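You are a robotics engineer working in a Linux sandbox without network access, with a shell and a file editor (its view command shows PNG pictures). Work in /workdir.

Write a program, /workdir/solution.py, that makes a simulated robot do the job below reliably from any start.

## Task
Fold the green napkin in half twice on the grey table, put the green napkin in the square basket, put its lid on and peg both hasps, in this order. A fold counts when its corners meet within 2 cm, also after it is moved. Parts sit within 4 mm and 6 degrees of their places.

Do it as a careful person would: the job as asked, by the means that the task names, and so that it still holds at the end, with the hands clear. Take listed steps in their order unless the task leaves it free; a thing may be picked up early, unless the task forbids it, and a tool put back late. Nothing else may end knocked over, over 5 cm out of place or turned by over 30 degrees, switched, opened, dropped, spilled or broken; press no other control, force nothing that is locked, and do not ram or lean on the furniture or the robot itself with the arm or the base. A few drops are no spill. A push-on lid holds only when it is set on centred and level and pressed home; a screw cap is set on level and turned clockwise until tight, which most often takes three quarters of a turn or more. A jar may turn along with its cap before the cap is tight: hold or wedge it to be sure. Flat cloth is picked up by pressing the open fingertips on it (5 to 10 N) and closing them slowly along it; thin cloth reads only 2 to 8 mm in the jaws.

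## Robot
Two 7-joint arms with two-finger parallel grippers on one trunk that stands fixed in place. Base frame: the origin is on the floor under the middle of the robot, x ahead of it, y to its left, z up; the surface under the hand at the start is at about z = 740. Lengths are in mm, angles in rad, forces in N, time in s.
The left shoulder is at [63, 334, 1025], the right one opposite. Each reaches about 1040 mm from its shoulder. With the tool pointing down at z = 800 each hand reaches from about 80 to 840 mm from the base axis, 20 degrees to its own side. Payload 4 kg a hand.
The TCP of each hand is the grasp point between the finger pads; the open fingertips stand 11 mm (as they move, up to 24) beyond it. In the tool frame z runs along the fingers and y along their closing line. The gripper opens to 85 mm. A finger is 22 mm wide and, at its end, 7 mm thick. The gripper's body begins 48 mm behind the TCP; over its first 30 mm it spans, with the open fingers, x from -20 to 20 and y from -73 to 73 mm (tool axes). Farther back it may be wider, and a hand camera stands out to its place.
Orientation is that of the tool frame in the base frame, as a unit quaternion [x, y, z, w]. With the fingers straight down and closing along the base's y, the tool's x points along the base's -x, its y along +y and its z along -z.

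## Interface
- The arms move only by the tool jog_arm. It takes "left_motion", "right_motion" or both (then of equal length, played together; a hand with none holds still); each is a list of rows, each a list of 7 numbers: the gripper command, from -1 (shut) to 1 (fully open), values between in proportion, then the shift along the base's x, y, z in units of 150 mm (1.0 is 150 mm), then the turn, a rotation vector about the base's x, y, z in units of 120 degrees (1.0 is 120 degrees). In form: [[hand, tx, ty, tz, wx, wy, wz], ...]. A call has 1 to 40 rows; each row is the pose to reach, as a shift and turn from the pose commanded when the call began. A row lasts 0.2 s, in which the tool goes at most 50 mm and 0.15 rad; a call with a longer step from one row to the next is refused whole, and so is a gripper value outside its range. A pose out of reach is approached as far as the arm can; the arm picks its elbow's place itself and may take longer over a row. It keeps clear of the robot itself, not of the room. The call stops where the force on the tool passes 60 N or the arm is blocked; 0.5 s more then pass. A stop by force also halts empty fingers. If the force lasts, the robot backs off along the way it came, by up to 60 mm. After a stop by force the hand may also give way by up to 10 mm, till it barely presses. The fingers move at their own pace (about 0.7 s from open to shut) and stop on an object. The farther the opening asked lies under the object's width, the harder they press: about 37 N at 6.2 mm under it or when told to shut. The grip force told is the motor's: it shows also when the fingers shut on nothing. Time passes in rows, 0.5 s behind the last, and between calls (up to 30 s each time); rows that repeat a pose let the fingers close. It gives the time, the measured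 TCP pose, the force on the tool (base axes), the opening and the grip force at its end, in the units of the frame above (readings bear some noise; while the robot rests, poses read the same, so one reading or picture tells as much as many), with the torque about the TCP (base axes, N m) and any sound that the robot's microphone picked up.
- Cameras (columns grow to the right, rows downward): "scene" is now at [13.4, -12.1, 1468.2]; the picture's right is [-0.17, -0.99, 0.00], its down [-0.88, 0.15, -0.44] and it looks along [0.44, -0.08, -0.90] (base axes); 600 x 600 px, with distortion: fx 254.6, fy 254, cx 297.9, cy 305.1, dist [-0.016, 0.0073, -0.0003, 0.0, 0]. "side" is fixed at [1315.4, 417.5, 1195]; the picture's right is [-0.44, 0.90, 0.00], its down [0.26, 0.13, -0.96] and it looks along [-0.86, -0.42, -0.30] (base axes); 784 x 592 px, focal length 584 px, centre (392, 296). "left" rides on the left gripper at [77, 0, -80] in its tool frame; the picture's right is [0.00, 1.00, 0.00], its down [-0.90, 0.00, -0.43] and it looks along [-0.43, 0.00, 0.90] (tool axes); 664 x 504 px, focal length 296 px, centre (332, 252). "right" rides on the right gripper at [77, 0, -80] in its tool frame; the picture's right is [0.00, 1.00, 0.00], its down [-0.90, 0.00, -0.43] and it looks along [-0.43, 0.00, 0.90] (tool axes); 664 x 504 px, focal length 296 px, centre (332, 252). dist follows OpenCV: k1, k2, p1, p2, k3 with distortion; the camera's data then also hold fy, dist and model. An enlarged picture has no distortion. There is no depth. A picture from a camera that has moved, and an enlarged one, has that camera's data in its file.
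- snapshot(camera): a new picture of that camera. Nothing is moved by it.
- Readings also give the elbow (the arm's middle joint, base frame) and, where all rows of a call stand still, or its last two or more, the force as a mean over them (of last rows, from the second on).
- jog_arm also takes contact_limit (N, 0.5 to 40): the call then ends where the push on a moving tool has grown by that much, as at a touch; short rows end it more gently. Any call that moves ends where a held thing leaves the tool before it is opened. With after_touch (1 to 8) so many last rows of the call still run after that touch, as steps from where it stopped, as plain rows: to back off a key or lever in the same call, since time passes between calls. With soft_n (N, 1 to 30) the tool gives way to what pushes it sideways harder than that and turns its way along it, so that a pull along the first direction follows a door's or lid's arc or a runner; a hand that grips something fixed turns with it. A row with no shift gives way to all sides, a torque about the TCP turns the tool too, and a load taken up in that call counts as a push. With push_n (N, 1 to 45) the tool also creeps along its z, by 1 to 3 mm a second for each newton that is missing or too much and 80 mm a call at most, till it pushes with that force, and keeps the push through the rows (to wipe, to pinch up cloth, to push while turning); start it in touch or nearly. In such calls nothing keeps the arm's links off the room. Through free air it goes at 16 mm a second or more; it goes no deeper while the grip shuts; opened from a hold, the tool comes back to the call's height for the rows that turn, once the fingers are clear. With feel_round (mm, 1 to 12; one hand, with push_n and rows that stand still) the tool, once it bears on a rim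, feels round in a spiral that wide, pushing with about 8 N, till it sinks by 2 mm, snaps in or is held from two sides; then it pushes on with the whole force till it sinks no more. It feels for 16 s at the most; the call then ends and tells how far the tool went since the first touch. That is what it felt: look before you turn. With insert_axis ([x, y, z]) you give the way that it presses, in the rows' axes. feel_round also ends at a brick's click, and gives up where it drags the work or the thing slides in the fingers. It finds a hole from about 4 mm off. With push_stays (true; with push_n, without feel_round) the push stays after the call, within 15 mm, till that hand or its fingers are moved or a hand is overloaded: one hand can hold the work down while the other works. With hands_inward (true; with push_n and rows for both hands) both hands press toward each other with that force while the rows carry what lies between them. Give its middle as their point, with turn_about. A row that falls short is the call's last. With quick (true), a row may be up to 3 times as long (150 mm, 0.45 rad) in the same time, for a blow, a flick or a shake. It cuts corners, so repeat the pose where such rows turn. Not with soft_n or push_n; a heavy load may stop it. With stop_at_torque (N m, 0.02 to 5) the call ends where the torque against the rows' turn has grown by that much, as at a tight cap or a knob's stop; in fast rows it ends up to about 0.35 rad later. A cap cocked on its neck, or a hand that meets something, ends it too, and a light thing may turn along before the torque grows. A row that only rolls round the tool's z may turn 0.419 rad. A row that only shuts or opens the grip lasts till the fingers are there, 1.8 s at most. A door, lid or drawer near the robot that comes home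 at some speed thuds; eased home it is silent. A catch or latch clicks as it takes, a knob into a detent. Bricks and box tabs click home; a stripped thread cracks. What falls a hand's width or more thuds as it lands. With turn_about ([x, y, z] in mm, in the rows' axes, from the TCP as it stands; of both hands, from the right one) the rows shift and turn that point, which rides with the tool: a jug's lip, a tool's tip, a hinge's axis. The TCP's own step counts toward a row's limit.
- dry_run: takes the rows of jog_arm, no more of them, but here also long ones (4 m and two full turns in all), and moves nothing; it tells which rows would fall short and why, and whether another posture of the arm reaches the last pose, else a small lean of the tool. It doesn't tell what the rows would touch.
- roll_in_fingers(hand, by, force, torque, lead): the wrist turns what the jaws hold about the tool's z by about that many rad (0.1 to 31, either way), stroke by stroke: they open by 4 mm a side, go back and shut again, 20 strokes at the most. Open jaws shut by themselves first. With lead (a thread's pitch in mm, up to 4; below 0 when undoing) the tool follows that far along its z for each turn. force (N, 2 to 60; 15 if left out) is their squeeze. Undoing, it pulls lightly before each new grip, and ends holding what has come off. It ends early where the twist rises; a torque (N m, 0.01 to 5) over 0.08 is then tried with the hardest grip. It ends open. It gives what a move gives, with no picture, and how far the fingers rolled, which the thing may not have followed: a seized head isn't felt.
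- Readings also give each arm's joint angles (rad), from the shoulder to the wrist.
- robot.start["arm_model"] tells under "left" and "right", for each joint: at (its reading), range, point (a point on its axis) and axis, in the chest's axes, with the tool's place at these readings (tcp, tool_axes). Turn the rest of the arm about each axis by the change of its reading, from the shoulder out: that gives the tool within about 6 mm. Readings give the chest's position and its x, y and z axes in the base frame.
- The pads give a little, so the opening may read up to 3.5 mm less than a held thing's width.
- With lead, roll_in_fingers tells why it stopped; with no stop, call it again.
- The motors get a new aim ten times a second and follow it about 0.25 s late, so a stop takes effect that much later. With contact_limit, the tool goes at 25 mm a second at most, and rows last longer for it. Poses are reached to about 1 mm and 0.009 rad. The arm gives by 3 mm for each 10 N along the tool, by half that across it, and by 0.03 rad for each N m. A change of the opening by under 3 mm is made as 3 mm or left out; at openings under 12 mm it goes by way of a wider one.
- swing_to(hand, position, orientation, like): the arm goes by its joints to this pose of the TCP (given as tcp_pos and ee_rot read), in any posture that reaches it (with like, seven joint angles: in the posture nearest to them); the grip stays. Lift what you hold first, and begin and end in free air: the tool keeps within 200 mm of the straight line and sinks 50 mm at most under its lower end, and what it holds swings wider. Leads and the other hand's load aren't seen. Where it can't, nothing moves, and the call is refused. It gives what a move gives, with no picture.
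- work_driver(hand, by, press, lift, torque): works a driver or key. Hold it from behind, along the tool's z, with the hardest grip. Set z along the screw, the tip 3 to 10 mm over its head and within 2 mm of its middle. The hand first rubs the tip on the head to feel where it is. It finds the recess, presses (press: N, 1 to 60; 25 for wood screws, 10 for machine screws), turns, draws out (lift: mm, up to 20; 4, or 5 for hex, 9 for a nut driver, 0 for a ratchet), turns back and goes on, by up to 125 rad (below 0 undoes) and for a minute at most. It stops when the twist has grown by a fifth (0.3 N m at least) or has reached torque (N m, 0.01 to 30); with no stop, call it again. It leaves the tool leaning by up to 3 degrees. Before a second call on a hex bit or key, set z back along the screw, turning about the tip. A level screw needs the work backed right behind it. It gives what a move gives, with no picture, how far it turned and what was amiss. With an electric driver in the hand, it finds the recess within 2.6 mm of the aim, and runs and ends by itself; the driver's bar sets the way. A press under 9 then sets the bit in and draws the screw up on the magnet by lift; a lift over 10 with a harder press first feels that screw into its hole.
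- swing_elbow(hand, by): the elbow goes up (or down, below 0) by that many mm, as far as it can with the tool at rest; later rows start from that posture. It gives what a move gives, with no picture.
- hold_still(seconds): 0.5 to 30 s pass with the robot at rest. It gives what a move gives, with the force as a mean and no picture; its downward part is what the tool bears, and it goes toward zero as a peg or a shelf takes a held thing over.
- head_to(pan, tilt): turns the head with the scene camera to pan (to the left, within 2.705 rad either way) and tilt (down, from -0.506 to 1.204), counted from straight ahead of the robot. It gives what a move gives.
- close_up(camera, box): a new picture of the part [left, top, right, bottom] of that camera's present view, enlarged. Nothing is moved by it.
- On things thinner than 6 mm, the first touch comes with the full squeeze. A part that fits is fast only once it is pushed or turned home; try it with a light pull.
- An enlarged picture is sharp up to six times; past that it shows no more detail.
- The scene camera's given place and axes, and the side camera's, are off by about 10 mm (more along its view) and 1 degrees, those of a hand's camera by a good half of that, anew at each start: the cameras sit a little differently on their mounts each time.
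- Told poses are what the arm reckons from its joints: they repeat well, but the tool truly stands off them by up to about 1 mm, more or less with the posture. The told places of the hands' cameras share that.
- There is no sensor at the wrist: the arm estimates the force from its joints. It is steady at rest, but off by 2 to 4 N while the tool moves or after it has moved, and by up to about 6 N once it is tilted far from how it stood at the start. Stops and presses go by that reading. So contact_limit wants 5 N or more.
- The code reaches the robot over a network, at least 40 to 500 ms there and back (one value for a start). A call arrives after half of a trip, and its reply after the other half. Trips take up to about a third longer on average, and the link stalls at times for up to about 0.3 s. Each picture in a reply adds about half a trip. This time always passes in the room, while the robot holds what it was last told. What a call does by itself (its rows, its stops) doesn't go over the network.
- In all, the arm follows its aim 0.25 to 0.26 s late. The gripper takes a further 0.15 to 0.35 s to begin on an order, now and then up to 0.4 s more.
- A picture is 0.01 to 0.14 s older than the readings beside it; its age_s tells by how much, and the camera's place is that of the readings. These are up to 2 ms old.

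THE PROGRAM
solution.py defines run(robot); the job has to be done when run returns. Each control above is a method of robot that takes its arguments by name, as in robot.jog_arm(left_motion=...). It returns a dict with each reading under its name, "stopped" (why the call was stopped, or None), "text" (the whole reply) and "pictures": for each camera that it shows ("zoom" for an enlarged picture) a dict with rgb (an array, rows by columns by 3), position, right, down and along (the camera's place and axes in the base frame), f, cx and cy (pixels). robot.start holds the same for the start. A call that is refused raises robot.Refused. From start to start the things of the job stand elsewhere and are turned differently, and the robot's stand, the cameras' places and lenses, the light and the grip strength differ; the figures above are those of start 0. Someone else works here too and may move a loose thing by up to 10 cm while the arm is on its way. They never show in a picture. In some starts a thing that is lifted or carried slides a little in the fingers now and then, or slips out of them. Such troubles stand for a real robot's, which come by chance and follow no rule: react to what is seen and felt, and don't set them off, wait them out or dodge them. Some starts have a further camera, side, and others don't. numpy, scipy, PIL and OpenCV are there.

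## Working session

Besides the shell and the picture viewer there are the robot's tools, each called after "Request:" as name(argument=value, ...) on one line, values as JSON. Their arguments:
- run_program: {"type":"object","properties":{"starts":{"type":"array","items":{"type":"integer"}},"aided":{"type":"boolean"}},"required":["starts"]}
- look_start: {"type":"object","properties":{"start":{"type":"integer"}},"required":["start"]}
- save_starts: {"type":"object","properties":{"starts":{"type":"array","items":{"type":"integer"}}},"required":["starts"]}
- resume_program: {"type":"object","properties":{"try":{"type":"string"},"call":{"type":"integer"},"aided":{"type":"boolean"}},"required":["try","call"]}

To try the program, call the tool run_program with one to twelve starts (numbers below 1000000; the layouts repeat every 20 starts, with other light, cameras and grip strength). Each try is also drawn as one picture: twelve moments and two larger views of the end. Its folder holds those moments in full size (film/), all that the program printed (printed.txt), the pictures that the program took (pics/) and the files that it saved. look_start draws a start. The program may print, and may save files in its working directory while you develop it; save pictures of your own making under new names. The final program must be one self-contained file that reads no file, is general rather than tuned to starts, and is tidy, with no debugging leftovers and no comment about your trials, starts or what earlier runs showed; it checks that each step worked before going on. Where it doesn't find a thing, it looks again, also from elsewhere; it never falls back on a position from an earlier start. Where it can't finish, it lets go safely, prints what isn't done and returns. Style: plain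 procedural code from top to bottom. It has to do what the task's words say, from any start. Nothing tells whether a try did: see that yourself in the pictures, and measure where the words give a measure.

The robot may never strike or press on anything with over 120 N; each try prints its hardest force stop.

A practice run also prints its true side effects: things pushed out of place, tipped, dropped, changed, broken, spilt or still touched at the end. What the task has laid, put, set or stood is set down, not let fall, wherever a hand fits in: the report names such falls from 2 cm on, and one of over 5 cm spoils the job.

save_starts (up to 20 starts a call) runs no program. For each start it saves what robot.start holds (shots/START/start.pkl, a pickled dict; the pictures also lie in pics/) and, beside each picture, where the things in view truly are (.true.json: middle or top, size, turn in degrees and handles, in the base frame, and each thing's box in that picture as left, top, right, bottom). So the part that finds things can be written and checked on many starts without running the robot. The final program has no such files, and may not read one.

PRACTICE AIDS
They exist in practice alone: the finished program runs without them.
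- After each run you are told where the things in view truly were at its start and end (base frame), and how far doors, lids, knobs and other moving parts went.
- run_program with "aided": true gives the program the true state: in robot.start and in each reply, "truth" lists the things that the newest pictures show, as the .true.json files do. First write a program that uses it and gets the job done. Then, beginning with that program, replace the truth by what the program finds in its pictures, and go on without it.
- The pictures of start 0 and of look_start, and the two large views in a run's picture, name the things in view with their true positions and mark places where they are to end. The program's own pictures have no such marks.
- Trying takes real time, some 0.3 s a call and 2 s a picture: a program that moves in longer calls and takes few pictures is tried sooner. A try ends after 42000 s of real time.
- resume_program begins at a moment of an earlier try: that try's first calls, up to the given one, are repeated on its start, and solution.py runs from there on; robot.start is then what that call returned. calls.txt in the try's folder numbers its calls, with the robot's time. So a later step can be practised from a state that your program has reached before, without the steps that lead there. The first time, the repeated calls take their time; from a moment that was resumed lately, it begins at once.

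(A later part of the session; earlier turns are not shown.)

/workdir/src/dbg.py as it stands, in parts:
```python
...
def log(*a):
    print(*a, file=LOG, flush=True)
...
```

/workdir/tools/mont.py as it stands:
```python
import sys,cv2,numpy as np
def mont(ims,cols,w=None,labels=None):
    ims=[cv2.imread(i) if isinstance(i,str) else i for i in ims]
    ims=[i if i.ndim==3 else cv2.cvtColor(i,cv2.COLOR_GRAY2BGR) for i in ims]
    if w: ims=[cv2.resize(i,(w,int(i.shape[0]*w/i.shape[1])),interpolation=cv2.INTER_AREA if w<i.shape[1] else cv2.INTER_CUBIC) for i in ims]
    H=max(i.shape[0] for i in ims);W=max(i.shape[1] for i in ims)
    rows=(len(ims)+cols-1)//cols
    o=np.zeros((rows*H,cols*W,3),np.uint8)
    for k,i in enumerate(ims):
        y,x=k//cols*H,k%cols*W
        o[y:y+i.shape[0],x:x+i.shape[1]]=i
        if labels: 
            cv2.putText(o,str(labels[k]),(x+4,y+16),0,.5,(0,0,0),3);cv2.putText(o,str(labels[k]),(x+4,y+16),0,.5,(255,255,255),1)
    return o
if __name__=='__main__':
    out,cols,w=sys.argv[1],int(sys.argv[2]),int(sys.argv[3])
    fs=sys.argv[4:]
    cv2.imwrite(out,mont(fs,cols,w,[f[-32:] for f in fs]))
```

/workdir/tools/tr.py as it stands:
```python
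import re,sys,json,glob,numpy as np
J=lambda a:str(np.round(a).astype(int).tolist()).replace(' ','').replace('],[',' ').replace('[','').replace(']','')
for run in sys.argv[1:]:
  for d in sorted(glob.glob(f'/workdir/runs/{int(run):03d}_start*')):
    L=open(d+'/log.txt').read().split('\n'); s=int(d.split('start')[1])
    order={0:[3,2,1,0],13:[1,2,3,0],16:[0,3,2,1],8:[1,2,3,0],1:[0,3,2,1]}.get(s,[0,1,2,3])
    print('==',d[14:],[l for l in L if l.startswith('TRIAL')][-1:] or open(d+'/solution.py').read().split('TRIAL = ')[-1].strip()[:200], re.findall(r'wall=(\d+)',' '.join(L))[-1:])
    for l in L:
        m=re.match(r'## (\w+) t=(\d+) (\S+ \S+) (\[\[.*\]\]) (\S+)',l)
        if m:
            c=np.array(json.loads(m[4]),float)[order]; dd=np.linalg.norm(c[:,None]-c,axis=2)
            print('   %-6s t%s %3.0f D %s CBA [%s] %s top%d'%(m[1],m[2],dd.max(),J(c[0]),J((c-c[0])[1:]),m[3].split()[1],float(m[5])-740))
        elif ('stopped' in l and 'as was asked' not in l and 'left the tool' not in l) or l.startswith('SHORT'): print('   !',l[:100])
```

```bash
cd /workdir; python tools/sum3.py 033 ftv; ls runs/033_start0 runs/006_start0; python tools/mont.py v/a.jpg 3 600 start0/pics/000_scene.png runs/006_start0/p01*.jpg runs/006_start0/p02*.jpg runs/033_start0/*fold2.jpg runs/033_start0/*END.jpg
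```

```text
== 0 k:0,flip:0,dwell:3,fix:[(30,44),(20,50),(45,50)],fixes:0,scoop:(35,0,0),top:825,tilt:0.35 .28 p2.1/2.1 .76 p2.1/2.1 .93 E[-1,2,0,18] T333,338,355,332 p1.2/49.7 x45 x45 x45 .93 E[0,2,0,3] T336,351,356,322 p2.1/2.1 order3,2,1,0 F1 15,6 0,-1 
     ROLL03  13 [2,2,1 -8,9,1 3,2,4]  top31 
     FOLD2   13 [1,2,1 -9,9,1 2,2,4]  top20 
     Tdown   13 [2,1,1 -8,9,1 3,2,4] 85.1/0 46.7/0 top19 
     Tshut   18 [2,1,1 -8,9,1 4,-4,3] 85.1/0 2.8/11 top35 
     Tgate   30 [2,1,1 -8,9,0 9,-16,2] 85.1/0 2.3/11 top102 
     Trim    28 [2,2,0 -10,8,0 9,-5,16] 84.9/0 2.3/11 top81 
     Tin     31 [1,1,1 -8,1,2 11,-23,1] 85.1/0 2.3/11 top45 
     END     31 [2,1,1 -8,1,2 11,-23,1]  top31
== 1 k:1,flip:1,dwell:0,fix:[(30,44),(20,50),(45,50)],fixes:0,scoop:(35,0,0),top:845,tilt:0.35 .25 p2.1/2.1 .69 p2.1/2.1 a339/290 .94 E[4,3,4,0] T353,351,347,346 p2.1/2.1 order3,0,1,2 F1 -1,13 4,8 
     ROLL03  25 [-2,12,0 -16,19,0 -7,23,0]  top28 
     FOLD2   25 [-2,12,0 -16,19,0 -8,23,0]  top18 
     Tdown   25 [-2,12,0 -16,19,0 -8,23,0] 85.2/0 47.1/0 top18 
     Tshut   25 [-1,13,0 -15,20,1 -5,17,2] 85.2/0 2.4/29 top25 
     Tgate   37 [-2,13,0 -16,19,2 14,-2,1] 85.2/0 2.4/29 top122 
     Trim    38 [2,2,0 -14,6,0 19,-4,17] 85.2/0 2.4/29 top76 
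     Tin     45 [1,-1,0 -13,2,2 27,-19,0] 85.2/0 2.4/29 top35 
     END     45 [2,-2,0 -12,2,2 28,-19,0]  top31
== 3 k:3,flip:0,dwell:3,fix:[(30,44),(20,50),(45,50)],fixes:1,scoop:(35,0,0),top:830,tilt:0.55 .28 p0.0/3.0 .26 p1.9/3.0 .61 p3.0/1.9 .88 p1.9/1.9 a335/263 a335/263 a335/263 a335/263 .95 E[2,0,1,0] T346,347,355,349 p1.9/1.9 order0,3,2,1 F1 2,-10 -3,-4 
     ROLL05  27 [-2,-5,1 -17,0,21 -3,-19,10]  top28 
     FOLD2   27 [-2,-5,1 -17,-1,21 -2,-19,10]  top24 
     Tdown   27 [-2,-5,1 -17,0,21 -2,-19,10] 85.1/0 46.6/0 top24 
     Tshut   26 [-2,-5,1 -17,-1,20 -2,-18,10] 85.1/0 4.1/5 top40 
     Tgate   26 [-3,-4,1 -17,1,20 -5,-18,9] 85.1/0 2.2/36 top102 
     Trim    25 [1,-5,2 -17,11,10 -2,-4,23] 85.1/0 2.2/35 top72 
     Tin     27 [4,-9,0 -10,-11,20 4,-25,9] 85.1/0 2.2/36 top37 
     END     27 [3,-9,0 -10,-11,20 3,-25,9]  top37
== 4 k:4,flip:1,dwell:0,fix:[(30,44),(20,50),(45,50)],fixes:1,scoop:(48,0,0),top:825,tilt:0.55 .32 p0.0/2.0 .29 p2.0/2.0 .56 p2.0/2.3 .74 p2.9/2.0 .77 p11.2/2.0 a231/318 .46 p2.3/2.0 .46 p3.2/2.0 .62
== 6 k:6,flip:0,dwell:3,fix:[(30,44),(20,50),(45,50)],fixes:2,scoop:(48,0,0),top:845,tilt:0.35 .32 p1.6/2.0 .54 p2.3/2.0 .79 p2.0/2.0 a293/336 a294/338 a294/338 a294/338 .94 E[4,2,1,4] T348,344,346,354 p2.0/2.0 order3,2,1,0 F1 5,-3 -17,-9 
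     ROLL03  45 [3,-3,1 -36,19,-1 -5,5,3]  top43 
     FOLD2   45 [3,-2,0 -36,20,-2 -5,6,2]  top34 
     Tdown   45 [3,-2,0 -36,20,-2 -6,6,2] 85.1/0 59.9/0 top34 
     Tshut   45 [3,-2,0 -37,19,-1 -7,7,3] 85.1/0 4.0/8 top37 
     Tgate   46 [5,-11,-5 -36,10,-7 -5,-9,-3] 85.1/0 3.2/7 top132 
     Trim    43 [11,-12,21 -28,-11,4 3,-8,27] 85.1/0 3.2/6 top82 
     Tin     43 [14,-25,-7 -27,-11,-7 7,-28,1] 85.1/0 3.6/7 top47 
     END     44 [14,-25,-7 -27,-10,-7 6,-28,1]  top40
== 8 k:8,flip:1,dwell:0,fix:[(30,44),(20,50),(45,50)],fixes:2,scoop:(48,0,0),top:830,tilt:0.35 .31 p2.0/2.4 .72 p2.0/3.2 .76 p2.0/2.0 a340/277 .94 E[0,7,0,17] T349,331,332,349 p0.8/50.4 x403 x403 x403 .94 E[1,6,0,18] T353,330,319,351 p1.6/50.4 x414 x414 x414 .93 E[0,6,0,4] T354,324,307,351 p2.0/2.0 order1,2,3,0 F1 2,4 5,7 
     ROLL03  14 [1,4,1 -9,5,1 5,2,1]  top29 
     FOLD2   12 [1,4,1 -8,5,1 4,2,1]  top17 
     Tdown   12 [1,4,1 -8,5,1 4,2,1] 84.8/0 60.0/0 top17 
     Tshut   13 [1,4,1 -8,5,2 4,1,1] 84.8/0 8.4/30 top27 
     Tgate   28 [1,4,2 -14,3,5 7,-15,1] 84.8/0 3.6/11 top115 
     Trim    35 [4,-14,-4 -13,-15,-3 13,-25,18] 84.8/0 3.6/11 top86 
     Tin     35 [9,-2,-16 -9,-2,-14 13,-26,-19] 84.8/0 4.0/13 top50 
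     END     38 [10,-4,-15 -9,-4,-13 15,-30,-18]  top31
== 9 k:9,flip:0,dwell:3,fix:[(30,44),(20,50),(45,50)],fixes:3,scoop:(40,5,0),top:825,tilt:0.55 .30 p2.9/2.2 .72 p2.2/2.2 .92 p2.2/2.2 a337/280 a336/281 a336/281 a336/281 .95 E[17,6,3,3] T338,348,355,332 p1.4/50.4 x43 x43 x43 .91 p2.2/2.5 a253/333 a253/330 a253/330 a253/330 .90
== 10 k:10,flip:1,dwell:0,fix:[(30,44),(20,50),(45,50)],fixes:3,scoop:(40,5,0),top:845,tilt:0.55 .27 p1.7/2.9 .73 p2.0/2.0 a312/270 .95 E[0,1,5,21] T326,354,352,334 p1.2/49.9 x46 x45 x45 .92 p2.3/2.0 a255/330 .95 E[12,2,4,0] T342,354,349,336 p0.0/49.6 x54 x54 x54 .93 E[5,5,2,1] T342,356,354,328 p2.0/2.0 order2,3,0,1 F1 36,-24 -1,-24 
     ROLL05  52 [38,-20,11 5,18,0 20,-18,2]  top39 
     FOLD2   52 [38,-20,11 5,18,0 20,-18,2]  top38 
     Tdown   52 [38,-20,11 5,18,0 20,-18,2] 84.7/0 52.8/0 top38 
     Tshut   52 [38,-21,15 6,17,1 21,-27,3] 84.7/0 10.4/32 top43 
     Tgate   46 [40,-18,14 6,9,2 23,-34,2] 84.7/0 2.9/7 top131 
     Trim    54 [27,24,33 8,28,13 18,0,51] 84.7/0 2.9/7 top84 
     Tin     77 [37,-14,16 13,-1,4 38,-67,2] 84.7/0 3.2/8 top52 
     END     77 [38,-12,15 14,-1,3 40,-66,2]  top45
== 12 k:12,flip:0,dwell:3,fix:[(30,44),(20,50),(45,50)],fixes:4,scoop:(40,5,0),top:830,tilt:0.35 .25 p1.9/1.9 .79 p1.9/0.0 .80 p1.9/2.2 a264/338 a264/337 a264/337 a264/337 .89 p1.9/1.9 .95 E[4,20,1,1] T334,354,351,333 p49.6/1.9 x38 x37 x37 .92 p1.9/1.9 a264/336 a264/335 a264/335 a264/335 .92
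== 13 k:13,flip:1,dwell:0,fix:[(30,44),(20,50),(45,50)],fixes:4,scoop:(50,0,1),top:825,tilt:0.35 .29 p1.6/6.0 .71 p2.1/2.1 a273/239 .72 p2.1/2.1 a331/277 .95 E[7,3,1,1] T346,352,347,347 p2.1/2.1 order1,2,3,0 F1 -6,-3 -3,4 
     ROLL03  12 [-1,0,1 -2,-7,2 6,-10,2]  top28 
     FOLD2   12 [-1,0,1 -2,-7,2 6,-10,2]  top18 
     Tdown   12 [-1,0,1 -2,-7,2 6,-10,2] 85.3/0 61.9/0 top18 
     Tshut   20 [-1,0,1 -5,-8,2 5,-19,3] 85.3/0 6.0/20 top40 
     Tgate   21 [-1,0,2 -9,-9,2 3,-21,3] 85.3/0 3.1/28 top113 
     Trim    35 [2,5,10 -4,1,20 7,7,34] 85.3/0 3.1/28 top86 
     Tin     24 [3,-3,0 -3,-9,1 2,-23,-8] 85.3/0 3.1/28 top50 
     END     23 [4,-3,1 -3,-9,2 3,-22,-7]  top38
== 16 k:16,flip:0,dwell:3,fix:[(30,44),(20,50),(45,50)],fixes:5,scoop:(50,0,1),top:845,tilt:0.55 .25 p2.0/6.4 .62 p2.0/2.4 a252/284 a252/289 a252/288 a252/288 .84 p2.0/2.0 a332/283 a333/283 a333/283 a333/283 .94 E[4,0,1,2] T352,350,345,344 p2.0/2.0 order0,3,2,1 F1 1,-6 0,3 
     ROLL05  18 [0,-1,1 -13,11,0 -5,-4,6]  top27 
     FOLD2   18 [0,-1,1 -13,11,0 -4,-4,6]  top25 
     Tdown   18 [0,-1,1 -13,11,0 -4,-3,6] 85.1/0 62.0/0 top26 
     Tshut   22 [0,-2,1 -14,9,0 -3,-9,5] 85.1/0 2.9/36 top35 
     Tgate   21 [0,-3,1 -11,8,1 -3,-11,6] 85.1/0 2.9/35 top130 
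     Trim    37 [0,3,11 -7,16,9 3,18,32] 85.1/0 2.9/36 top84 
     Tin     20 [-2,-5,1 -10,-1,1 -1,-18,6] 85.1/0 2.9/36 top47 
     END     20 [-1,-5,1 -10,-1,1 -1,-18,6]  top41
== 19 k:19,flip:1,dwell:0,fix:[(30,44),(20,50),(45,50)],fixes:5,scoop:(50,0,1),top:830,tilt:0.55 .29 p1.6/2.0 .77 p2.0/2.0 a330/284 .95 E[2,3,3,-1] T349,357,351,340 p2.0/2.0 order3,0,1,2 F1 36,5 41,-2 
     ROLL05  36 [36,5,0 21,19,2 17,9,23]  top29 
     FOLD2   36 [36,5,0 21,19,2 16,9,22]  top23 
     Tdown   36 [36,5,0 21,19,2 17,9,22] 85.2/0 62.0/0 top23 
     Tshut   36 [36,6,0 21,17,2 27,4,11] 85.2/0 4.0/25 top37 
     Tgate   35 [35,-5,0 23,8,2 30,-4,4] 85.2/0 3.6/25 top119 
     Trim    57 [34,7,19 29,26,30 37,19,39] 85.2/0 3.6/25 top84 
     Tin     93 [41,-16,-1 36,-81,15 38,-85,2] 85.2/0 3.6/25 top49 
     END     94 [41,-15,-1 36,-81,17 39,-85,7]  top51
runs/006_start0:
calls.txt
film
film.png
log.txt
p01_left_first.jpg
p01_left_first.pkl
p02_right_first.jpg
p02_right_first.pkl
p03_scene_first.jpg
p03_scene_first.pkl
p04_left_cal0.jpg
p04_left_cal0.pkl
p05_right_cal0.jpg
p05_right_cal0.pkl
p06_left_cal1.jpg
p06_left_cal1.pkl
p07_right_cal1.jpg
p07_right_cal1.pkl
p08_left_cal2.jpg
p08_left_cal2.pkl
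p09_right_cal2.jpg
p09_right_cal2.pkl
p10_left_cal3.jpg
p10_left_cal3.pkl
p11_right_cal3.jpg
p11_right_cal3.pkl
p12_scene_s.jpg
p12_scene_s.pkl
p13_left_knob.jpg
p13_left_knob.pkl
p14_left_heldlid.jpg
p14_left_heldlid.pkl
p15_right_knob.jpg
p15_right_knob.pkl
p16_right_heldlid.jpg
p16_right_heldlid.pkl
p17_right_overbasket.jpg
p17_right_overbasket.pkl
p18_scene_s.jpg
p18_scene_s.pkl
p19_right_touch.jpg
p19_right_touch.pkl
p20_right_felt.jpg
p20_right_felt.pkl
p21_right_lidon.jpg
p21_right_lidon.pkl
p22_scene_s.jpg
p22_scene_s.pkl
p23_right_hole.jpg
p23_right_hole.pkl
p24_right_peg.jpg
p24_right_peg.pkl
p25_right_heldpeg.jpg
p25_right_heldpeg.pkl
p26_right_pegin.jpg
p26_right_pegin.pkl
p27_right_hole.jpg
p27_right_hole.pkl
p28_right_peg.jpg
p28_right_peg.pkl
p29_right_heldpeg.jpg
p29_right_heldpeg.pkl
p30_right_pegin.jpg
p30_right_pegin.pkl
p31_right_end.jpg
p31_right_end.pkl
pics
printed.txt
solution.py

runs/033_start0:
calls.txt
film
film.png
log.txt
p01_left_.jpg
p01_left_.pkl
p02_left_knob.jpg
p02_left_knob.pkl
p03_left_.jpg
p03_left_.pkl
p04_right_.jpg
p04_right_.pkl
p05_left_top.jpg
p05_left_top.pkl
p06_right_top.jpg
p06_right_top.pkl
p07_left_air.jpg
p07_left_air.pkl
p08_left_top.jpg
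p08_left_top.pkl
p09_right_top.jpg
p09_right_top.pkl
p10_left_air.jpg
p10_left_air.pkl
p11_left_top.jpg
p11_left_top.pkl
p12_right_top.jpg
p12_right_top.pkl
p13_left_fix.jpg
p13_left_fix.pkl
p14_left_fix.jpg
p14_left_fix.pkl
p15_left_fix.jpg
p15_left_fix.pkl
p16_left_top.jpg
p16_left_top.pkl
p17_right_top.jpg
p17_right_top.pkl
p18_left_1shutL.jpg
p18_left_1shutL.pkl
p19_right_1shut.jpg
p19_right_1shut.pkl
p20_right_1hang.jpg
p20_right_1hang.pkl
p21_right_1laid.jpg
p21_right_1laid.pkl
p22_left_1laidL.jpg
p22_left_1laidL.pkl
p23_left_FOLD1.jpg
p23_left_FOLD1.pkl
p24_left_ROLL03.jpg
p24_left_ROLL03.pkl
p25_right_own.jpg
p25_right_own.pkl
p26_left_fold2.jpg
p26_left_fold2.pkl
p27_right_fold2.jpg
p27_right_fold2.pkl
p28_right_FOLD2.jpg
p28_right_FOLD2.pkl
p29_right_Tdown.jpg
p29_right_Tdown.pkl
p30_right_Tshut.jpg
p30_right_Tshut.pkl
p31_left_Tgate.jpg
p31_left_Tgate.pkl
p32_left_Trim.jpg
p32_left_Trim.pkl
p33_left_Tin.jpg
p33_left_Tin.pkl
p34_right_END.jpg
p34_right_END.pkl
pics
printed.txt
solution.py
```

View /workdir/v/a.jpg

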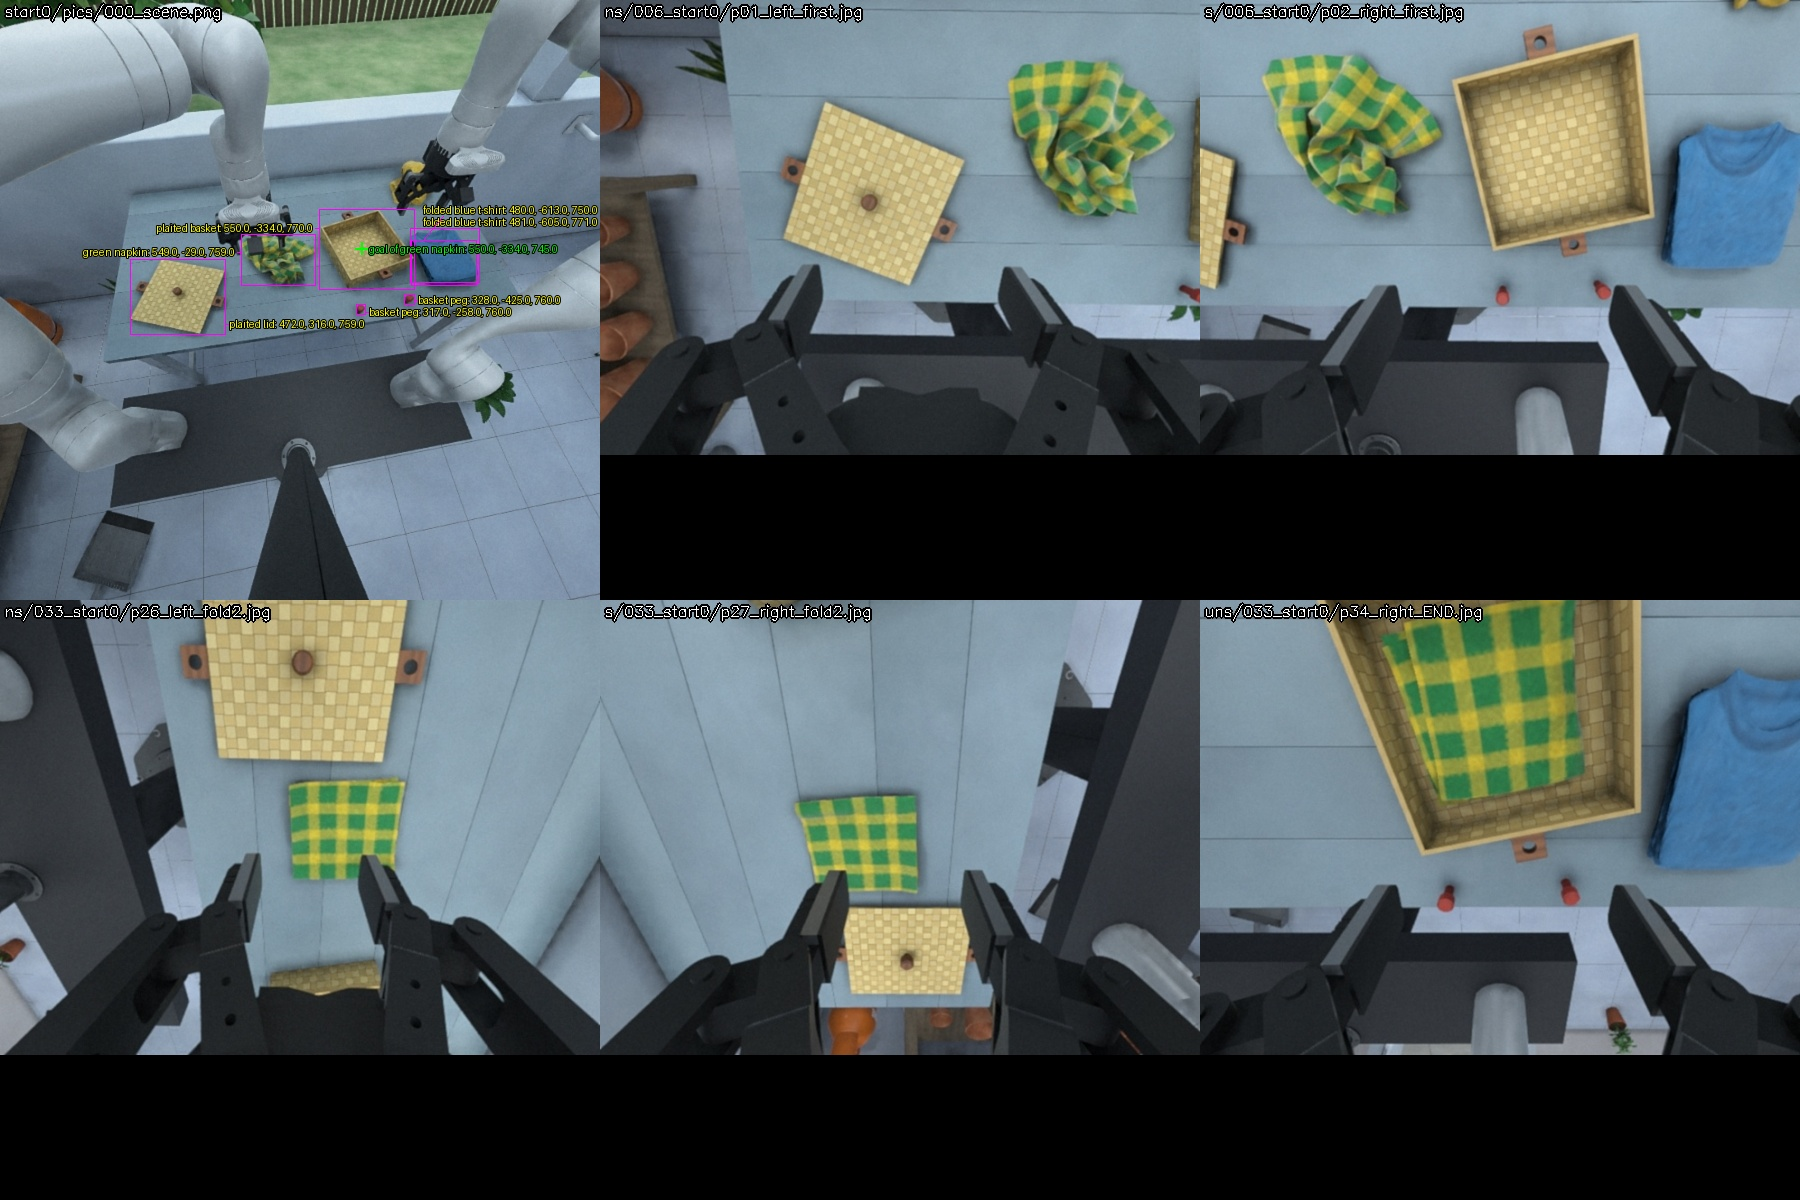

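```bash
cd /workdir; for i in 13 14 15 16 17 18; do echo "--- exp$i"; cat src/exp$i.py | cut -c1-260; done; grep -n "def stow" -A32 src/cloth3.py | cut -c1-220
```

```text
--- exp13
import os
def C():
    return np.array(tr()['own_corners'])
def see(robot, tag, cam='right', hands=HANDS):
    snap(robot, cam, tag=tag)
    log('##', tag, 't=%.0f' % now['t'], ' '.join('%.1f/%.0f' % (gap(h), now[h + '_grasp_force']) for h in hands), C().round().astype(int).tolist() if tr() else None, tr() and tr()['top_z'])
def gather(robot, hold, W, push, direct, step=7, to=14):
    shorter = 57.15 - np.sqrt(57.15 ** 2 - (W / 2 - 5) ** 2)
    carry(robot, [pair(hold, 800, width=W), pair(hold, TABLE_Z + 4 - shorter, width=W)])
    widths = np.r_[[W] * 4, np.linspace(W, to, int((W - to) / step) + 1)]
    stroke(robot, hold, [(0 * UP, w) for w in widths], push_n=push); rep('gathered')
def squeeze(robot, hold, push, direct):
    if direct:
        stroke(robot, hold, [(0 * UP, 0)] * 4, push_n=direct)
    else:
        stroke(robot, hold, [((5 + 0.33 * push) * UP, 17)])
        stroke(robot, hold, [(0 * UP, 0)])
    rep('PINCH')
def strip_hold(insets):
    c = C()[:, :2]; c = c[np.argsort(c[:, 0])]
    a, b = c[:2].mean(0), c[2:].mean(0)
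    across = unit(heading(b - a) + np.pi / 2)
    return hold_between((a + b) / 2 + (176 - insets[0]) * across, (a + b) / 2 + insets[1] * across)
def trial(robot, n, W, push, direct, step, insets):
    log('TRIAL', n, W, push, direct, step, insets)
    see(robot, '%dbefore' % n)
    hold = strip_hold(insets)
    gather(robot, hold, W, push, direct, step); see(robot, '%dgath' % n)
    squeeze(robot, hold, push, direct)
    carry(robot, [pair(hold, 770), pair(hold, 840)]); see(robot, '%dhalf' % n)
    return hold
def run(robot):
    note(robot.start); grip.update(left=50, right=50)
    log('pid', os.getpid(), time.time(), os.getcwd(), os.path.exists('/workdir/src'))
    hold = trial(robot, 0, 52, 22, 0, 7, (24, 26))
    bring(robot, hold, 840, hold['middle'], np.pi / 2, 930); see(robot, 'hang')
    log('end', time.time())
--- exp14
def gather(robot, hold, W, push, step=7, to=14):
    shorter = 57.15 - np.sqrt(57.15 ** 2 - (W / 2 - 5) ** 2)
    carry(robot, [pair(hold, 800, width=W), pair(hold, TABLE_Z + 4 - shorter, width=W)])
    widths = np.r_[[W] * 4, np.linspace(W, to, int((W - to) / step) + 1)]
    stroke(robot, hold, [(0 * UP, w) for w in widths], push_n=push); rep('gathered')
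def squeeze(robot, hold, push, mode):
    if mode == 'direct':
        stroke(robot, hold, [(0 * UP, w) for w in (7, 0, 0, 0)], push_n=push)
    elif mode == 'reopen':
        stroke(robot, hold, [(8 * UP, 17)])
        stroke(robot, hold, [(0 * UP, 0)])
    else:
        stroke(robot, hold, [(1 * UP, 14), (1 * UP, 0), (1 * UP, 0)])
    rep('PINCH')
def strip_hold(insets):
    c = C()[:, :2]; c = c[np.argsort(c[:, 0])]
    a, b = c[:2].mean(0), c[2:].mean(0)
    across = unit(heading(b - a) + np.pi / 2)
    return hold_between((a + b) / 2 + (176 - insets[0]) * across, (a + b) / 2 + insets[1] * across)
VARIANTS = dict(A=(52, 9, 'direct', 7), B=(52, 9, 'reopen', 7), C=(85, 9, 'direct', 7), D=(52, 5, 'direct', 3.5), E=(68, 13, 'direct', 7), F=(85, 9, 'eased', 7))
def run(robot):
    if to_fold1(robot, 170, False) is None: return
    v = STARTS.index(V['k'])
    for n in range(6):
        if now['t'] > 270: break
        name = 'ABCDEF'[(v + n * (1 if v < 6 else 5)) % 6]
        W, push, mode, step = VARIANTS[name]
        log('TRIAL', n, name); tag = '%d%s' % (n, name)
        see(robot, tag + 'before')
        hold = strip_hold((24, 26))
        gather(robot, hold, W, push, step); see(robot, tag + 'gath')
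        squeeze(robot, hold, push, mode); see(robot, tag + 'shut')
        carry(robot, [pair(hold, 760), pair(hold, 795)]); see(robot, tag + 'half')
        carry(robot, [pair(hold, 747)], speed=120)
        stroke(robot, hold, [(0 * UP, w) for w in (0, 0, 0, 14, 24, 34, 44, 54, 64, 74, 85, 85)], push_n=7)
        stroke(robot, hold, [(40 * UP, 85), (80 * UP, 85)])
STARTS = [0, 1, 3, 4, 6, 8, 9, 10, 12, 13, 16, 19]
--- exp15
def run(robot):
    note(robot.start); V['k'] = layout_of(robot); v = STARTS.index(V['k'])
    V.update(f1=[(40, True), (40, False), (44, True)][v % 3], f2='XY'[v % 2], T=[(28, 0.12), (38, 0.12), (30, 0.35)][v // 2 % 3])
    log('layout', V)
    rim = to_fold1(robot, 190, False)
    if rim is None: return
    lane, things = V['lane'], V['things']
    c = corners_of(rim); end = P(440, np.clip(0, lane - 65, lane + 65))
    if V['f2'] == 'X':
        if not fold(robot, middle_hold(c, (24, 24)), end, np.pi / 2, 290, '2', 42, True): return
    else:
        left, right = (c[0] + c[3]) / 2, (c[1] + c[2]) / 2
        along = unit(heading(left - right))
        move(robot, left=[(at(left + 170 * along, 900), tool(0))], right=[(at(right, 900), tool(0))])
        right = bite(robot, 'right', right, along, 35)
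        move(robot, left=[(at(left, 880), tool(0))])
        left = bite(robot, 'left', left, -along, 32)
        hold = dict(hold_between(left, right), across=True, splay=0.4)
        lay(robot, hold, end, np.pi / 2, 290, '2')
    rim = survey(robot, end[1], things, 'fold2'); see(robot, 'FOLD2'); misfit(rim, NAPKIN / 2, NAPKIN / 2)
    if area(rim) > 1.4 * 179 ** 2: return
    if not stow(robot, corners_of(rim), V['basket'], *V['T']): return
    move(robot, left=[(P(480, lane + 100, 1000), tool(1.2))], right=[(at(V['basket'][0], 950), tool(0))])
    see(robot, 'END')
STARTS = [0, 1, 3, 4, 6, 8, 9, 10, 12, 13, 16, 19]
--- exp16
def watch(robot, hand, xy, side):
    move(robot, **{hand: [(at(xy + P(-20, side * 360), 960), tool(0, (0, side * 0.55)), 85)]})
def run(robot):
    note(robot.start); V['k'] = layout_of(robot); v = STARTS.index(V['k'])
    V.update(way='AB'[v % 2], tilts=[(0.7, 0.35, 0.7), (0.35, 1.1, 0.5), (1.1, 0.7, 0.35)][v // 2 % 3], pinned=v >= 6, scoops=[(24, 0.35), (24, 0), (30, 0.5), (30, 0.25), (32, 0)])
    log('layout', V)
    c = to_flat(robot, 200, True)
    if c is None: return
    lane, things = V['lane'], V['things']
    if V['way'] == 'A':
        hold, end, line, way, mover, free = middle_hold(c, (19, 19)), P(480, lane), np.pi / 2, P(-1, 0), *HANDS[::1 if lane > 55 else -1]
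    else:
        hold, end, line, way, mover, free = middle_hold(c, (19, 19), ['right']), P(max(V['near'] + 60, 370) + 160, min(lane + 100, 170)), 0, P(0, 1), 'left', 'right'
    if not pinch(robot, hold, 52): return
    lay(robot, hold, end, line, way, 260, 930, '1')
    centre, out, radius = end + 15 * way, SIDE[mover] * unit(line), hold['span'] / 2
    angles = np.linspace(0, np.pi, 25)
    if V['pinned']:
        roll(robot, mover, centre, out, -way, radius, V['tilts'][0], angles[1:12]); see(robot, 'Rpin', mover)
    set_free(robot, [free])
    watch(robot, free, centre - 90 * way, SIDE[free])
    see(robot, 'FOLD1', free)
    for n, tilt in enumerate(V['tilts']):
        if n:
            roll(robot, mover, centre, out, -way, radius, 0.6, angles[::-1][1:]); see(robot, 'UNDO', free)
        roll(robot, mover, centre, out, -way, radius, tilt, angles[12 if V['pinned'] and n == 0 else 1:17]); see(robot, 'Rmid', free)
        roll(robot, mover, centre, out, -way, radius, tilt, angles[17:]); see(robot, 'ROLL%02d' % (tilt * 10), free); snap(robot, mover, tag='own')
    set_free(robot, [mover])
    move(robot, **{mover: [(at(where(mover), 950),)]})
    y = centre[1] + (-85 * SIDE[mover] if V['way'] == 'A' else -85)
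    rim = survey(robot, y, things, 'fold2'); see(robot, 'FOLD2'); misfit(rim, NAPKIN / 2, NAPKIN / 2)
    for n in range(3):
        if now['t'] > 310 or area(rim) > 1.5 * 179 ** 2: return
        c = corners_of(rim)
        depth, lean = V['scoops'][(v // 2 + 2 * n) % 5]
        a, b = (c[3], c[2]) if V['way'] == 'A' or n else (c[0], c[1])
        along = unit(heading(a - b)); inward = P(along[1], -along[0]) * (1 if V['way'] == 'A' or n else -1)
        hold = hold_between((a + b) / 2 + 64 * along, (a + b) / 2 - 64 * along)
        if not scoop(robot, hold, inward, depth, lean): return
        carry(robot, [pair(hold, 765, -0.3 * inward)])
        y = np.clip(0, lane - 65, lane + 65)
        lay(robot, hold, P(470, y), np.pi / 2, P(-1, 0), 260, 945, 'T%d_%02d' % (depth, lean * 100))
        set_free(robot, HANDS)
        rim = survey(robot, y, things, 'again'); see(robot, 'END'); misfit(rim, NAPKIN / 2, NAPKIN / 2)
STARTS = [0, 1, 3, 4, 6, 8, 9, 10, 12, 13, 16, 19]
--- exp17
def unroll(robot, hand, spot, way, length, push, tag):
    yaw = nearest(way + np.pi / 2, bearing(hand, spot) + SIDE[hand] * np.pi / 2, np.pi)
    move(robot, **{hand: [pose(hand, at(spot, z), yaw) + (0,) for z in (800, 744)]})
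    hold = dict(hands=(hand,))
    steps = np.r_[0, 0, 0, np.linspace(0, length, 8), length]
    stroke(robot, hold, [(at(s * unit(way), 0), 0) for s in steps], push_n=push); rep('dragged', (hand,))
    see(robot, tag + 'in', hand)
    stroke(robot, hold, [(at(-s * unit(way), 0), 0) for s in steps[3:]], push_n=push)
    move(robot, **{hand: [(where(hand) + 40 * UP,), (at(spot + (0, 10), 900), tool(np.pi / 2), 50)]})
def run(robot):
    note(robot.start); k = layout_of(robot); v = STARTS.index(k)
    for h in HANDS: camera_error[h] = np.array(CALS[k][h])
    for h in HANDS: stand(robot, h, P(480, SIDE[h] * 300, 1090), tool(0, (-0.2, 0)))
    snap(robot, 'left'); c = C()[3, :2]
    move(robot, left=[(at(c + (0, 10), 900), tool(np.pi / 2), 50)])
    for n in range(2):
        pic = photo(robot, 'left', 'ear'); c = C()[3, :2]
        mask = cloth_in(pic, c, [])
        if mask[VIEW - 14:VIEW + 15, VIEW - 14:VIEW + 15].mean() < 0.5: return
        pts = np.argwhere(mask) - VIEW; pts = pts[np.linalg.norm(pts, axis=1) < 55]
        way = heading(pts.mean(0))
        offset, push = [(10, 6), (14, 6), (7, 4), (10, 9)][(v + n) % 4]
        log('TRY', offset, push, way)
        unroll(robot, 'left', c + offset * unit(way), way, 45, push, 'X')
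    photo(robot, 'left', 'ear')
STARTS = [0, 4, 6, 13, 9, 19, 10, 12, 16, 3, 1, 8]
--- exp18
def run(robot):
    note(robot.start)
    rng = np.random.default_rng(int(abs(robot.start['pictures']['scene']['position'][0]) * 1000))
    for h in HANDS: stand(robot, h, P(480, SIDE[h] * 300, 1090), tool(0, (-0.2, 0)))
    snap(robot, 'left'); c = C()[3, :2]
    move(robot, left=[(at(c + (0, 10), 900), tool(np.pi / 2), 50)])
    for v in rng.permutation(5)[:4]:
        pic = photo(robot, 'left', 'ear'); c = C()[3, :2]
        mask = cloth_in(pic, c, [])
        if mask[VIEW - 14:VIEW + 15, VIEW - 14:VIEW + 15].mean() < 0.45: return
        pts = np.argwhere(mask) - VIEW; pts = pts[np.linalg.norm(pts, axis=1) < 55]
        way = heading(pts.mean(0)); tip = c - 25 * unit(way)
        e1, e2 = unit(way + np.pi / 4), unit(way - np.pi / 4)
        spot, line, width = [(tip + 50 * e1 + 13 * e2, way - np.pi / 4, 40), (tip + 70 * e1 + 13 * e2, way - np.pi / 4, 50), (tip + 58 * unit(way), way + np.pi / 2, 40),
                             (tip + 55 * unit(way), way, 44), (tip + 72 * unit(way), way + np.pi / 2, 44)][v]
        log('TRY', v, way)
        hold = dict(middle=spot, span=0, line=nearest(line, bearing('left', spot) + 1.2, np.pi), inward=(), hands=('left',), splay=0)
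        pinch(robot, hold, width, direct=True)
        carry(robot, [pair(hold, 790)]); note(robot.hold_still(seconds=0.5)); see(robot, 'X%d' % v, 'left'); log('air', (C()[3] - tip_of('left')).round(), np.linalg.norm(C()[3] - tip_of('left')).round())
        carry(robot, [pair(hold, 745)])
        stroke(robot, hold, [(0 * UP, w) for w in (0, 0, 0, 14, 23, 32, width, width)], push_n=6)
        move(robot, left=[(where('left') + 40 * UP,), (at(c + (0, 10), 900), tool(np.pi / 2), 50)])
    photo(robot, 'left', 'ear')
270:def stow(robot, corners, basket, depth, lean):
271-    """Takes the folded napkin by its crease and lays it out on the basket's floor."""
272-    along = unit(heading(corners[3] - corners[2]))
273-    inward = np.array([along[1], -along[0]])
274-    hold = hold_between(corners[3] - 24 * along + (depth - 10) / 2 * inward, corners[2] + 24 * along + (depth - 10) / 2 * inward)
275-    if not pinch(robot, hold, depth + 10, True, inward, -lean * inward):
276-        return let_go(robot, hold)
277-    see(robot, 'Tshut')
278-    carry(robot, [pair(hold, 765, -lean * inward), pair(hold, 850, middle=hold["middle"] + 40 * inward), pair(hold, 955, middle=hold["middle"] + 90 * inward)])
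279-    hold["middle"] = hold["middle"] + 90 * inward
280-    see(robot, 'Thang')
281-    yaw = nearest(basket[1], 0, np.pi / 2)
282-    bring(robot, hold, 955, basket[0] + 40 * unit(yaw), yaw + np.pi / 2, 955)
283-    carry(robot, [pair(hold, 895, middle=basket[0] + 92 * unit(yaw))])
284-    path = ((88, 865, 0), (45, 853, 0.05), (-10, 815, 0.1), (-62, 758, 0.15))
285-    carry(robot, [pair(hold, z, -lean * unit(yaw), middle=basket[0] + x * unit(yaw)) for x, z, lean in path], speed=150); see(robot, 'Tlaid')
286-    set_free(robot, hold)
287-    return True
```

```bash
cd /workdir; python tools/tr.py 34 35; ls runs/03[45]_start0/*.jpg | xargs -n1 basename | tr '\n' ' '; cat runs/035_start0/printed.txt | tail -5; tail -c 1500 runs/035_start0/log.txt
```

```text
== 034_start0 dict(start=0, scoop=(50,0,1), top=850, mode='drag', open=(50,1)) ['1210']
   FOLD2  t159  13 D 627,202,742 CBA [1,2,1 -9,9,1 2,2,4] 49.9/0 top20
   Tdown  t167  13 D 627,202,742 CBA [1,2,1 -9,9,1 2,2,4] 62.1/0 top19
   Tshut  t174  21 D 618,189,742 CBA [1,1,1 -10,8,1 4,-8,3] 3.2/37 top53
   ! SHORT right [6.7 0. ] [ 516. -188.  874.] [0.023, 0.63, -0.433, 1.658, 0.319, 0.925, -0.349]
   Tgate  t177  61 D 514,-100,742 CBA [1,1,1 -12,0,1 47,-15,-1] 2.8/36 top150
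   Trim   t179  55 D 560,-267,748 CBA [0,-1,1 -7,-4,2 45,-20,-2] 2.8/37 top154
   Tin    t180  57 D 560,-267,748 CBA [0,-1,1 -7,-4,1 48,-19,-2] 3.2/37 top66
   Topen  t184  57 D 556,-259,748 CBA [2,1,1 -5,-3,1 51,-15,-2] 50.8/2 top65
   END    t186  58 D 556,-259,748 CBA [1,0,1 -6,-3,1 51,-15,-1] 85.1/0 top69
== 035_start0 dict(start=0, scoop=(35,0,0), top=825, nudges=[(0,750,12),(0,748,12),(2,750,12),(6,750,-12),(0,747,-12)]) ['690']
   FOLD2  t159  13 D 627,202,742 CBA [1,2,1 -9,9,1 2,2,4] 49.9/0 top20
   Tdown  t168  13 D 627,202,742 CBA [1,2,1 -9,9,1 2,2,4] 46.7/0 top19
   Tshut  t172  17 D 630,209,743 CBA [1,1,1 -8,9,0 3,-4,3] 2.3/37 top28
   ! SHORT right [7.2  0.01] [ 516. -188.  849.] [0.033, 0.674, -0.424, 1.681, 0.346, 0.867, -0.377]
   Tgate  t177  40 D 575,-70,743 CBA [1,2,1 -9,8,0 19,-20,2] 2.3/37 top102
   Trim   t179  44 D 589,-161,741 CBA [2,1,0 -12,9,0 22,-12,18] 2.3/36 top78
   Tin    t181  47 D 598,-214,748 CBA [0,0,1 -9,1,2 29,-26,-1] 2.3/37 top37
   END    t184  47 D 599,-218,748 CBA [0,0,1 -9,1,2 29,-26,-1] 23.9/0 top29
   N0     t190  47 D 599,-218,748 CBA [0,0,1 -9,1,2 30,-25,-1] 0.0/28 top29
   N1     t195  43 D 589,-213,748 CBA [0,0,1 -9,0,2 28,-22,-1] 0.0/28 top26
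   N2     t200  40 D 581,-212,750 CBA [0,0,1 -11,-2,9 25,-16,-2] 0.0/28 top26
   N3     t204  41 D 590,-214,750 CBA [2,0,0 -9,0,0 27,-20,-2] 0.0/29 top26
   N4     t209  42 D 602,-219,750 CBA [2,-1,0 -9,0,0 27,-22,-2] 0.0/28 top26
   END    t212  42 D 602,-219,750 CBA [2,-1,0 -9,0,0 27,-22,-2] 85.1/0 top26
p01_left_.jpg p02_right_FOLD2.jpg p03_left_.jpg p04_left_fold2.jpg p05_right_fold2.jpg p06_right_Tdown.jpg p07_right_Tshut.jpg p08_right_Tgate.jpg p09_right_Trim.jpg p10_right_Tin.jpg p11_right_Topen.jpg p12_right_END.jpg p01_left_.jpg p02_right_FOLD2.jpg p03_left_.jpg p04_left_fold2.jpg p05_right_fold2.jpg p06_right_Tdown.jpg p07_right_Tshut.jpg p08_left_Tgate.jpg p09_left_Trim.jpg p10_left_Tin.jpg p11_right_END.jpg p12_right_N0.jpg p13_right_N1.jpg p14_right_N2.jpg p15_right_N3.jpg p16_right_N4.jpg p17_right_END.jpg 8]] 0.27 769.0
## N0 t=190 85.1/0 0.0/28 [[629, -243, 747], [590, -217, 750], [599, -218, 749], [599, -218, 748]] 769.0
dragged t=194.2 wall=494 r [592.6, -279.2, 772.3] F[2, -1, 1] w0.0 g28 q3 -0.4 q7 -0.2
    p13_right_N1 [[617, -235, 747], [580, -213, 750], [589, -213, 749], [589, -213, 748]] 0.27 766.0
## N1 t=195 85.1/0 0.0/28 [[617, -235, 747], [580, -213, 750], [589, -213, 749], [589, -213, 748]] 766.0
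dragged t=198.8 wall=563 r [581.1, -270.9, 772.1] F[1, -1, 2] w0.0 g28 q3 -0.4 q7 -0.2
    p14_right_N2 [[606, -228, 748], [570, -214, 759], [581, -212, 751], [581, -212, 750]] 0.27 766.0
## N2 t=200 85.1/0 0.0/28 [[606, -228, 748], [570, -214, 759], [581, -212, 751], [581, -212, 750]] 766.0
dragged t=203.6 wall=631 r [590.2, -275.1, 771.5] F[-3, 0, 6] w0.0 g28 q3 -0.4 q7 -0.2
    p15_right_N3 [[617, -234, 748], [581, -214, 750], [592, -214, 750], [590, -214, 750]] 0.27 766.0
## N3 t=204 85.1/0 0.0/29 [[617, -234, 748], [581, -214, 750], [592, -214, 750], [590, -214, 750]] 766.0
dragged t=208.1 wall=690 r [601.0, -282.2, 772.1] F[-2, 1, 2] w0.0 g28 q3 -0.4 q7 -0.1
    p16_right_N4 [[629, -241, 748], [593, -219, 750], [604, -220, 750], [602, -219, 750]] 0.27 766.0
## N4 t=209 85.1/0 0.0/28 [[629, -241, 748], [593, -219, 750], [604, -220, 750], [602, -219, 750]] 766.0
    p17_right_END [[629, -241, 748], [593, -219, 750], [604, -220, 750], [602, -219, 750]] 0.27 766.0
## END t=212 85.1/0 85.1/0 [[629, -241, 748], [593, -219, 750], [604, -220, 750], [602, -219, 750]] 766.0
```

```bash
cd /workdir; for r in 031 032; do for d in runs/${r}_start*; do echo "== $d $(head -1 $d/log.txt | cut -c1-120)"; python - "$d" <<'E'
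import sys,re,json,numpy as np
o=[]
for l in open(sys.argv[1]+'/log.txt'):
    m=re.match(r'## (\w+) t=(\d+) (\S+ \S+) (\[\[.*\]\]) (\S+)',l)
    if m and (m[1][0] in 'FTE'):
        c=np.array(json.loads(m[4]),float); d=np.linalg.norm(c[:,None]-c,axis=2)
        o.append('%s:%d(%s|%d)'%(m[1],d.max(),m[3] if m[1][0]=='T' else '',float(m[5])-740))
print('   ',' '.join(o))
E
done; done
```

```text
== runs/031_start0     p01_left_ [[519, -17, 741], [460, -105, 741], [591, -159, 741], [664, 84, 741]] 0.33 807.0
    
== runs/031_start10     p01_left_ [[535, 23, 741], [485, -81, 741], [668, -80, 741], [624, 110, 741]] 0.32 797.0
    
== runs/031_start12     p01_left_ [[523, 160, 741], [444, 95, 741], [570, -26, 741], [627, 196, 741]] 0.31 794.0
    
== runs/031_start13     p01_left_ [[506, 38, 741], [433, -15, 741], [618, -83, 741], [617, 119, 741]] 0.34 799.0
    
== runs/031_start19     p01_left_ [[529, -41, 741], [466, -95, 741], [631, -156, 741], [656, 64, 741]] 0.35 792.0
    
== runs/031_start4     p01_left_ [[501, 0, 741], [434, -81, 741], [612, -126, 741], [640, 124, 741]] 0.37 809.0
    
== runs/031_start6     p01_left_ [[432, -29, 741], [350, -119, 741], [485, -195, 741], [565, 42, 741]] 0.35 799.0
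    
== runs/031_start9     p01_left_ [[525, 31, 741], [459, -59, 749], [600, -146, 741], [663, 107, 741]] 0.34 801.0
    
== runs/032_start0     p01_left_ [[519, -17, 741], [460, -105, 741], [591, -159, 741], [664, 84, 741]] 0.33 807.0
    
== runs/032_start13     p01_left_ [[506, 38, 741], [433, -15, 741], [618, -83, 741], [617, 119, 741]] 0.34 799.0
    
== runs/032_start26     p01_left_ [[432, -29, 741], [350, -119, 741], [485, -195, 741], [565, 41, 741]] 0.35 799.0
    
== runs/032_start33     p01_left_ [[506, 38, 741], [433, -15, 741], [618, -83, 741], [617, 119, 741]] 0.34 799.0
    
== runs/032_start4     p01_left_ [[501, 0, 741], [434, -81, 741], [612, -126, 741], [640, 124, 741]] 0.37 809.0
    
== runs/032_start46     p01_left_ [[432, -29, 741], [350, -119, 741], [485, -195, 741], [565, 41, 741]] 0.35 799.0
    
== runs/032_start53     p01_left_ [[506, 38, 741], [433, -15, 741], [618, -83, 741], [617, 119, 741]] 0.34 799.0
    
== runs/032_start6     p01_left_ [[432, -29, 741], [350, -119, 741], [485, -195, 741], [565, 42, 741]] 0.35 799.0
    
```

```bash
cd /workdir; for r in 022 025 028 029 030; do for d in runs/${r}_start*; do python - "$d" <<'E'
import sys,re,json,numpy as np
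o=[]
for l in open(sys.argv[1]+'/log.txt'):
    m=re.match(r'## (\w+) t=(\d+) (\S+ \S+) (\[\[.*\]\]) (\S+)',l)
    if m and (m[1][0] in 'FTE'):
        c=np.array(json.loads(m[4]),float); d=np.linalg.norm(c[:,None]-c,axis=2)
        o.append('%s:%d(%s|%d)'%(m[1],d.max(),m[3] if m[1][0]=='T' else '',float(m[5])-740))
if any(x[0]=='T' for x in o): print(sys.argv[1][5:],' '.join(o))
E
done; done
```

```text
029_start0 FOLD1:357(|18) FOLD2:22(|21) Tshut:44(3.2/37 8.7/34|22)
029_start13 FOLD1:355(|14) FOLD2:121(|31) Tshut:118(2.9/28 7.3/6|30) Thang:107(2.3/28 6.0/3|238) Tlaid:82(2.3/27 6.0/4|48) END:81(|45)
029_start16 FOLD1:357(|12) FOLD2:29(|27) Tshut:29(4.8/36 3.5/36|28) Thang:31(2.4/36 2.9/36|235) Tlaid:20(2.4/35 2.9/35|45) END:20(|29)
029_start19 FOLD1:360(|17) FOLD2:102(|42) Tshut:102(7.6/18 5.6/5|31) Thang:99(2.8/6 2.4/25|237) Tlaid:66(2.8/7 2.4/24|49) END:68(|44)
029_start6 FOLD1:357(|16) FOLD2:131(|43) Tshut:126(2.0/32 2.0/43|34) Thang:167(2.0/32 2.0/44|237) Tlaid:238(2.0/32 2.0/43|84) END:237(|83)
030_start0 FOLD1:367(|28) FOLD2:54(|34) T24_35shut:47(2.8/14 2.1/37|36) T24_35hang:33(2.8/13 2.1/37|222) T24_35laid:34(2.8/14 2.1/36|30) END:34(|26) T30_50shut:33(2.1/15 2.8/37|45) T30_50hang:77(2.1/15 2.3/37|228) T30_50laid:58(2.1/15 2.8/36|37) END:58(|29) T32_00shut:58(2.1/31 2.3/37|52) T32_00hang:89(2.1/31 2.3/37|233) T32_00laid:87(2.1/32 2.3/36|40) END:86(|28)
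030_start1 FOLD1:352(|25) FOLD2:52(|18) T24_35shut:57(2.1/29 2.1/11|37) T24_35hang:142(2.1/29 2.1/11|220) T24_35laid:153(2.1/28 2.1/11|34) END:153(|33) T30_50shut:154(3.6/5 2.4/10|37) T30_50hang:175(3.6/5 2.4/10|222) T30_50laid:186(3.6/5 2.4/10|31) END:187(|29)
030_start19 FOLD1:228(|182) FOLD2:53(|40) T24_35shut:59(2.4/25 4.8/6|38) T24_35hang:58(2.4/25 4.4/6|222) T24_35laid:73(2.8/25 4.4/6|29) END:71(|19)
030_start3 FOLD1:356(|26) FOLD2:104(|18) T24_00shut:99(1.5/36 0.0/29|38) T24_00hang:92(1.5/36 0.0/29|216) T24_00laid:135(1.5/36 0.0/29|30) END:135(|31)
030_start8 FOLD1:359(|28) FOLD2:19(|17) T30_50shut:44(1.6/38 2.0/38|32) T30_50hang:218(1.6/38 2.0/38|216) T30_50laid:228(1.6/38 2.0/38|46) END:228(|45)
030_start9 FOLD1:267(|146) FOLD2:20(|17) T30_25shut:11(1.4/26 1.4/26|29) T30_25hang:133(1.4/26 1.4/26|213) T30_25laid:217(1.4/26 1.4/26|41) END:217(|40)
```

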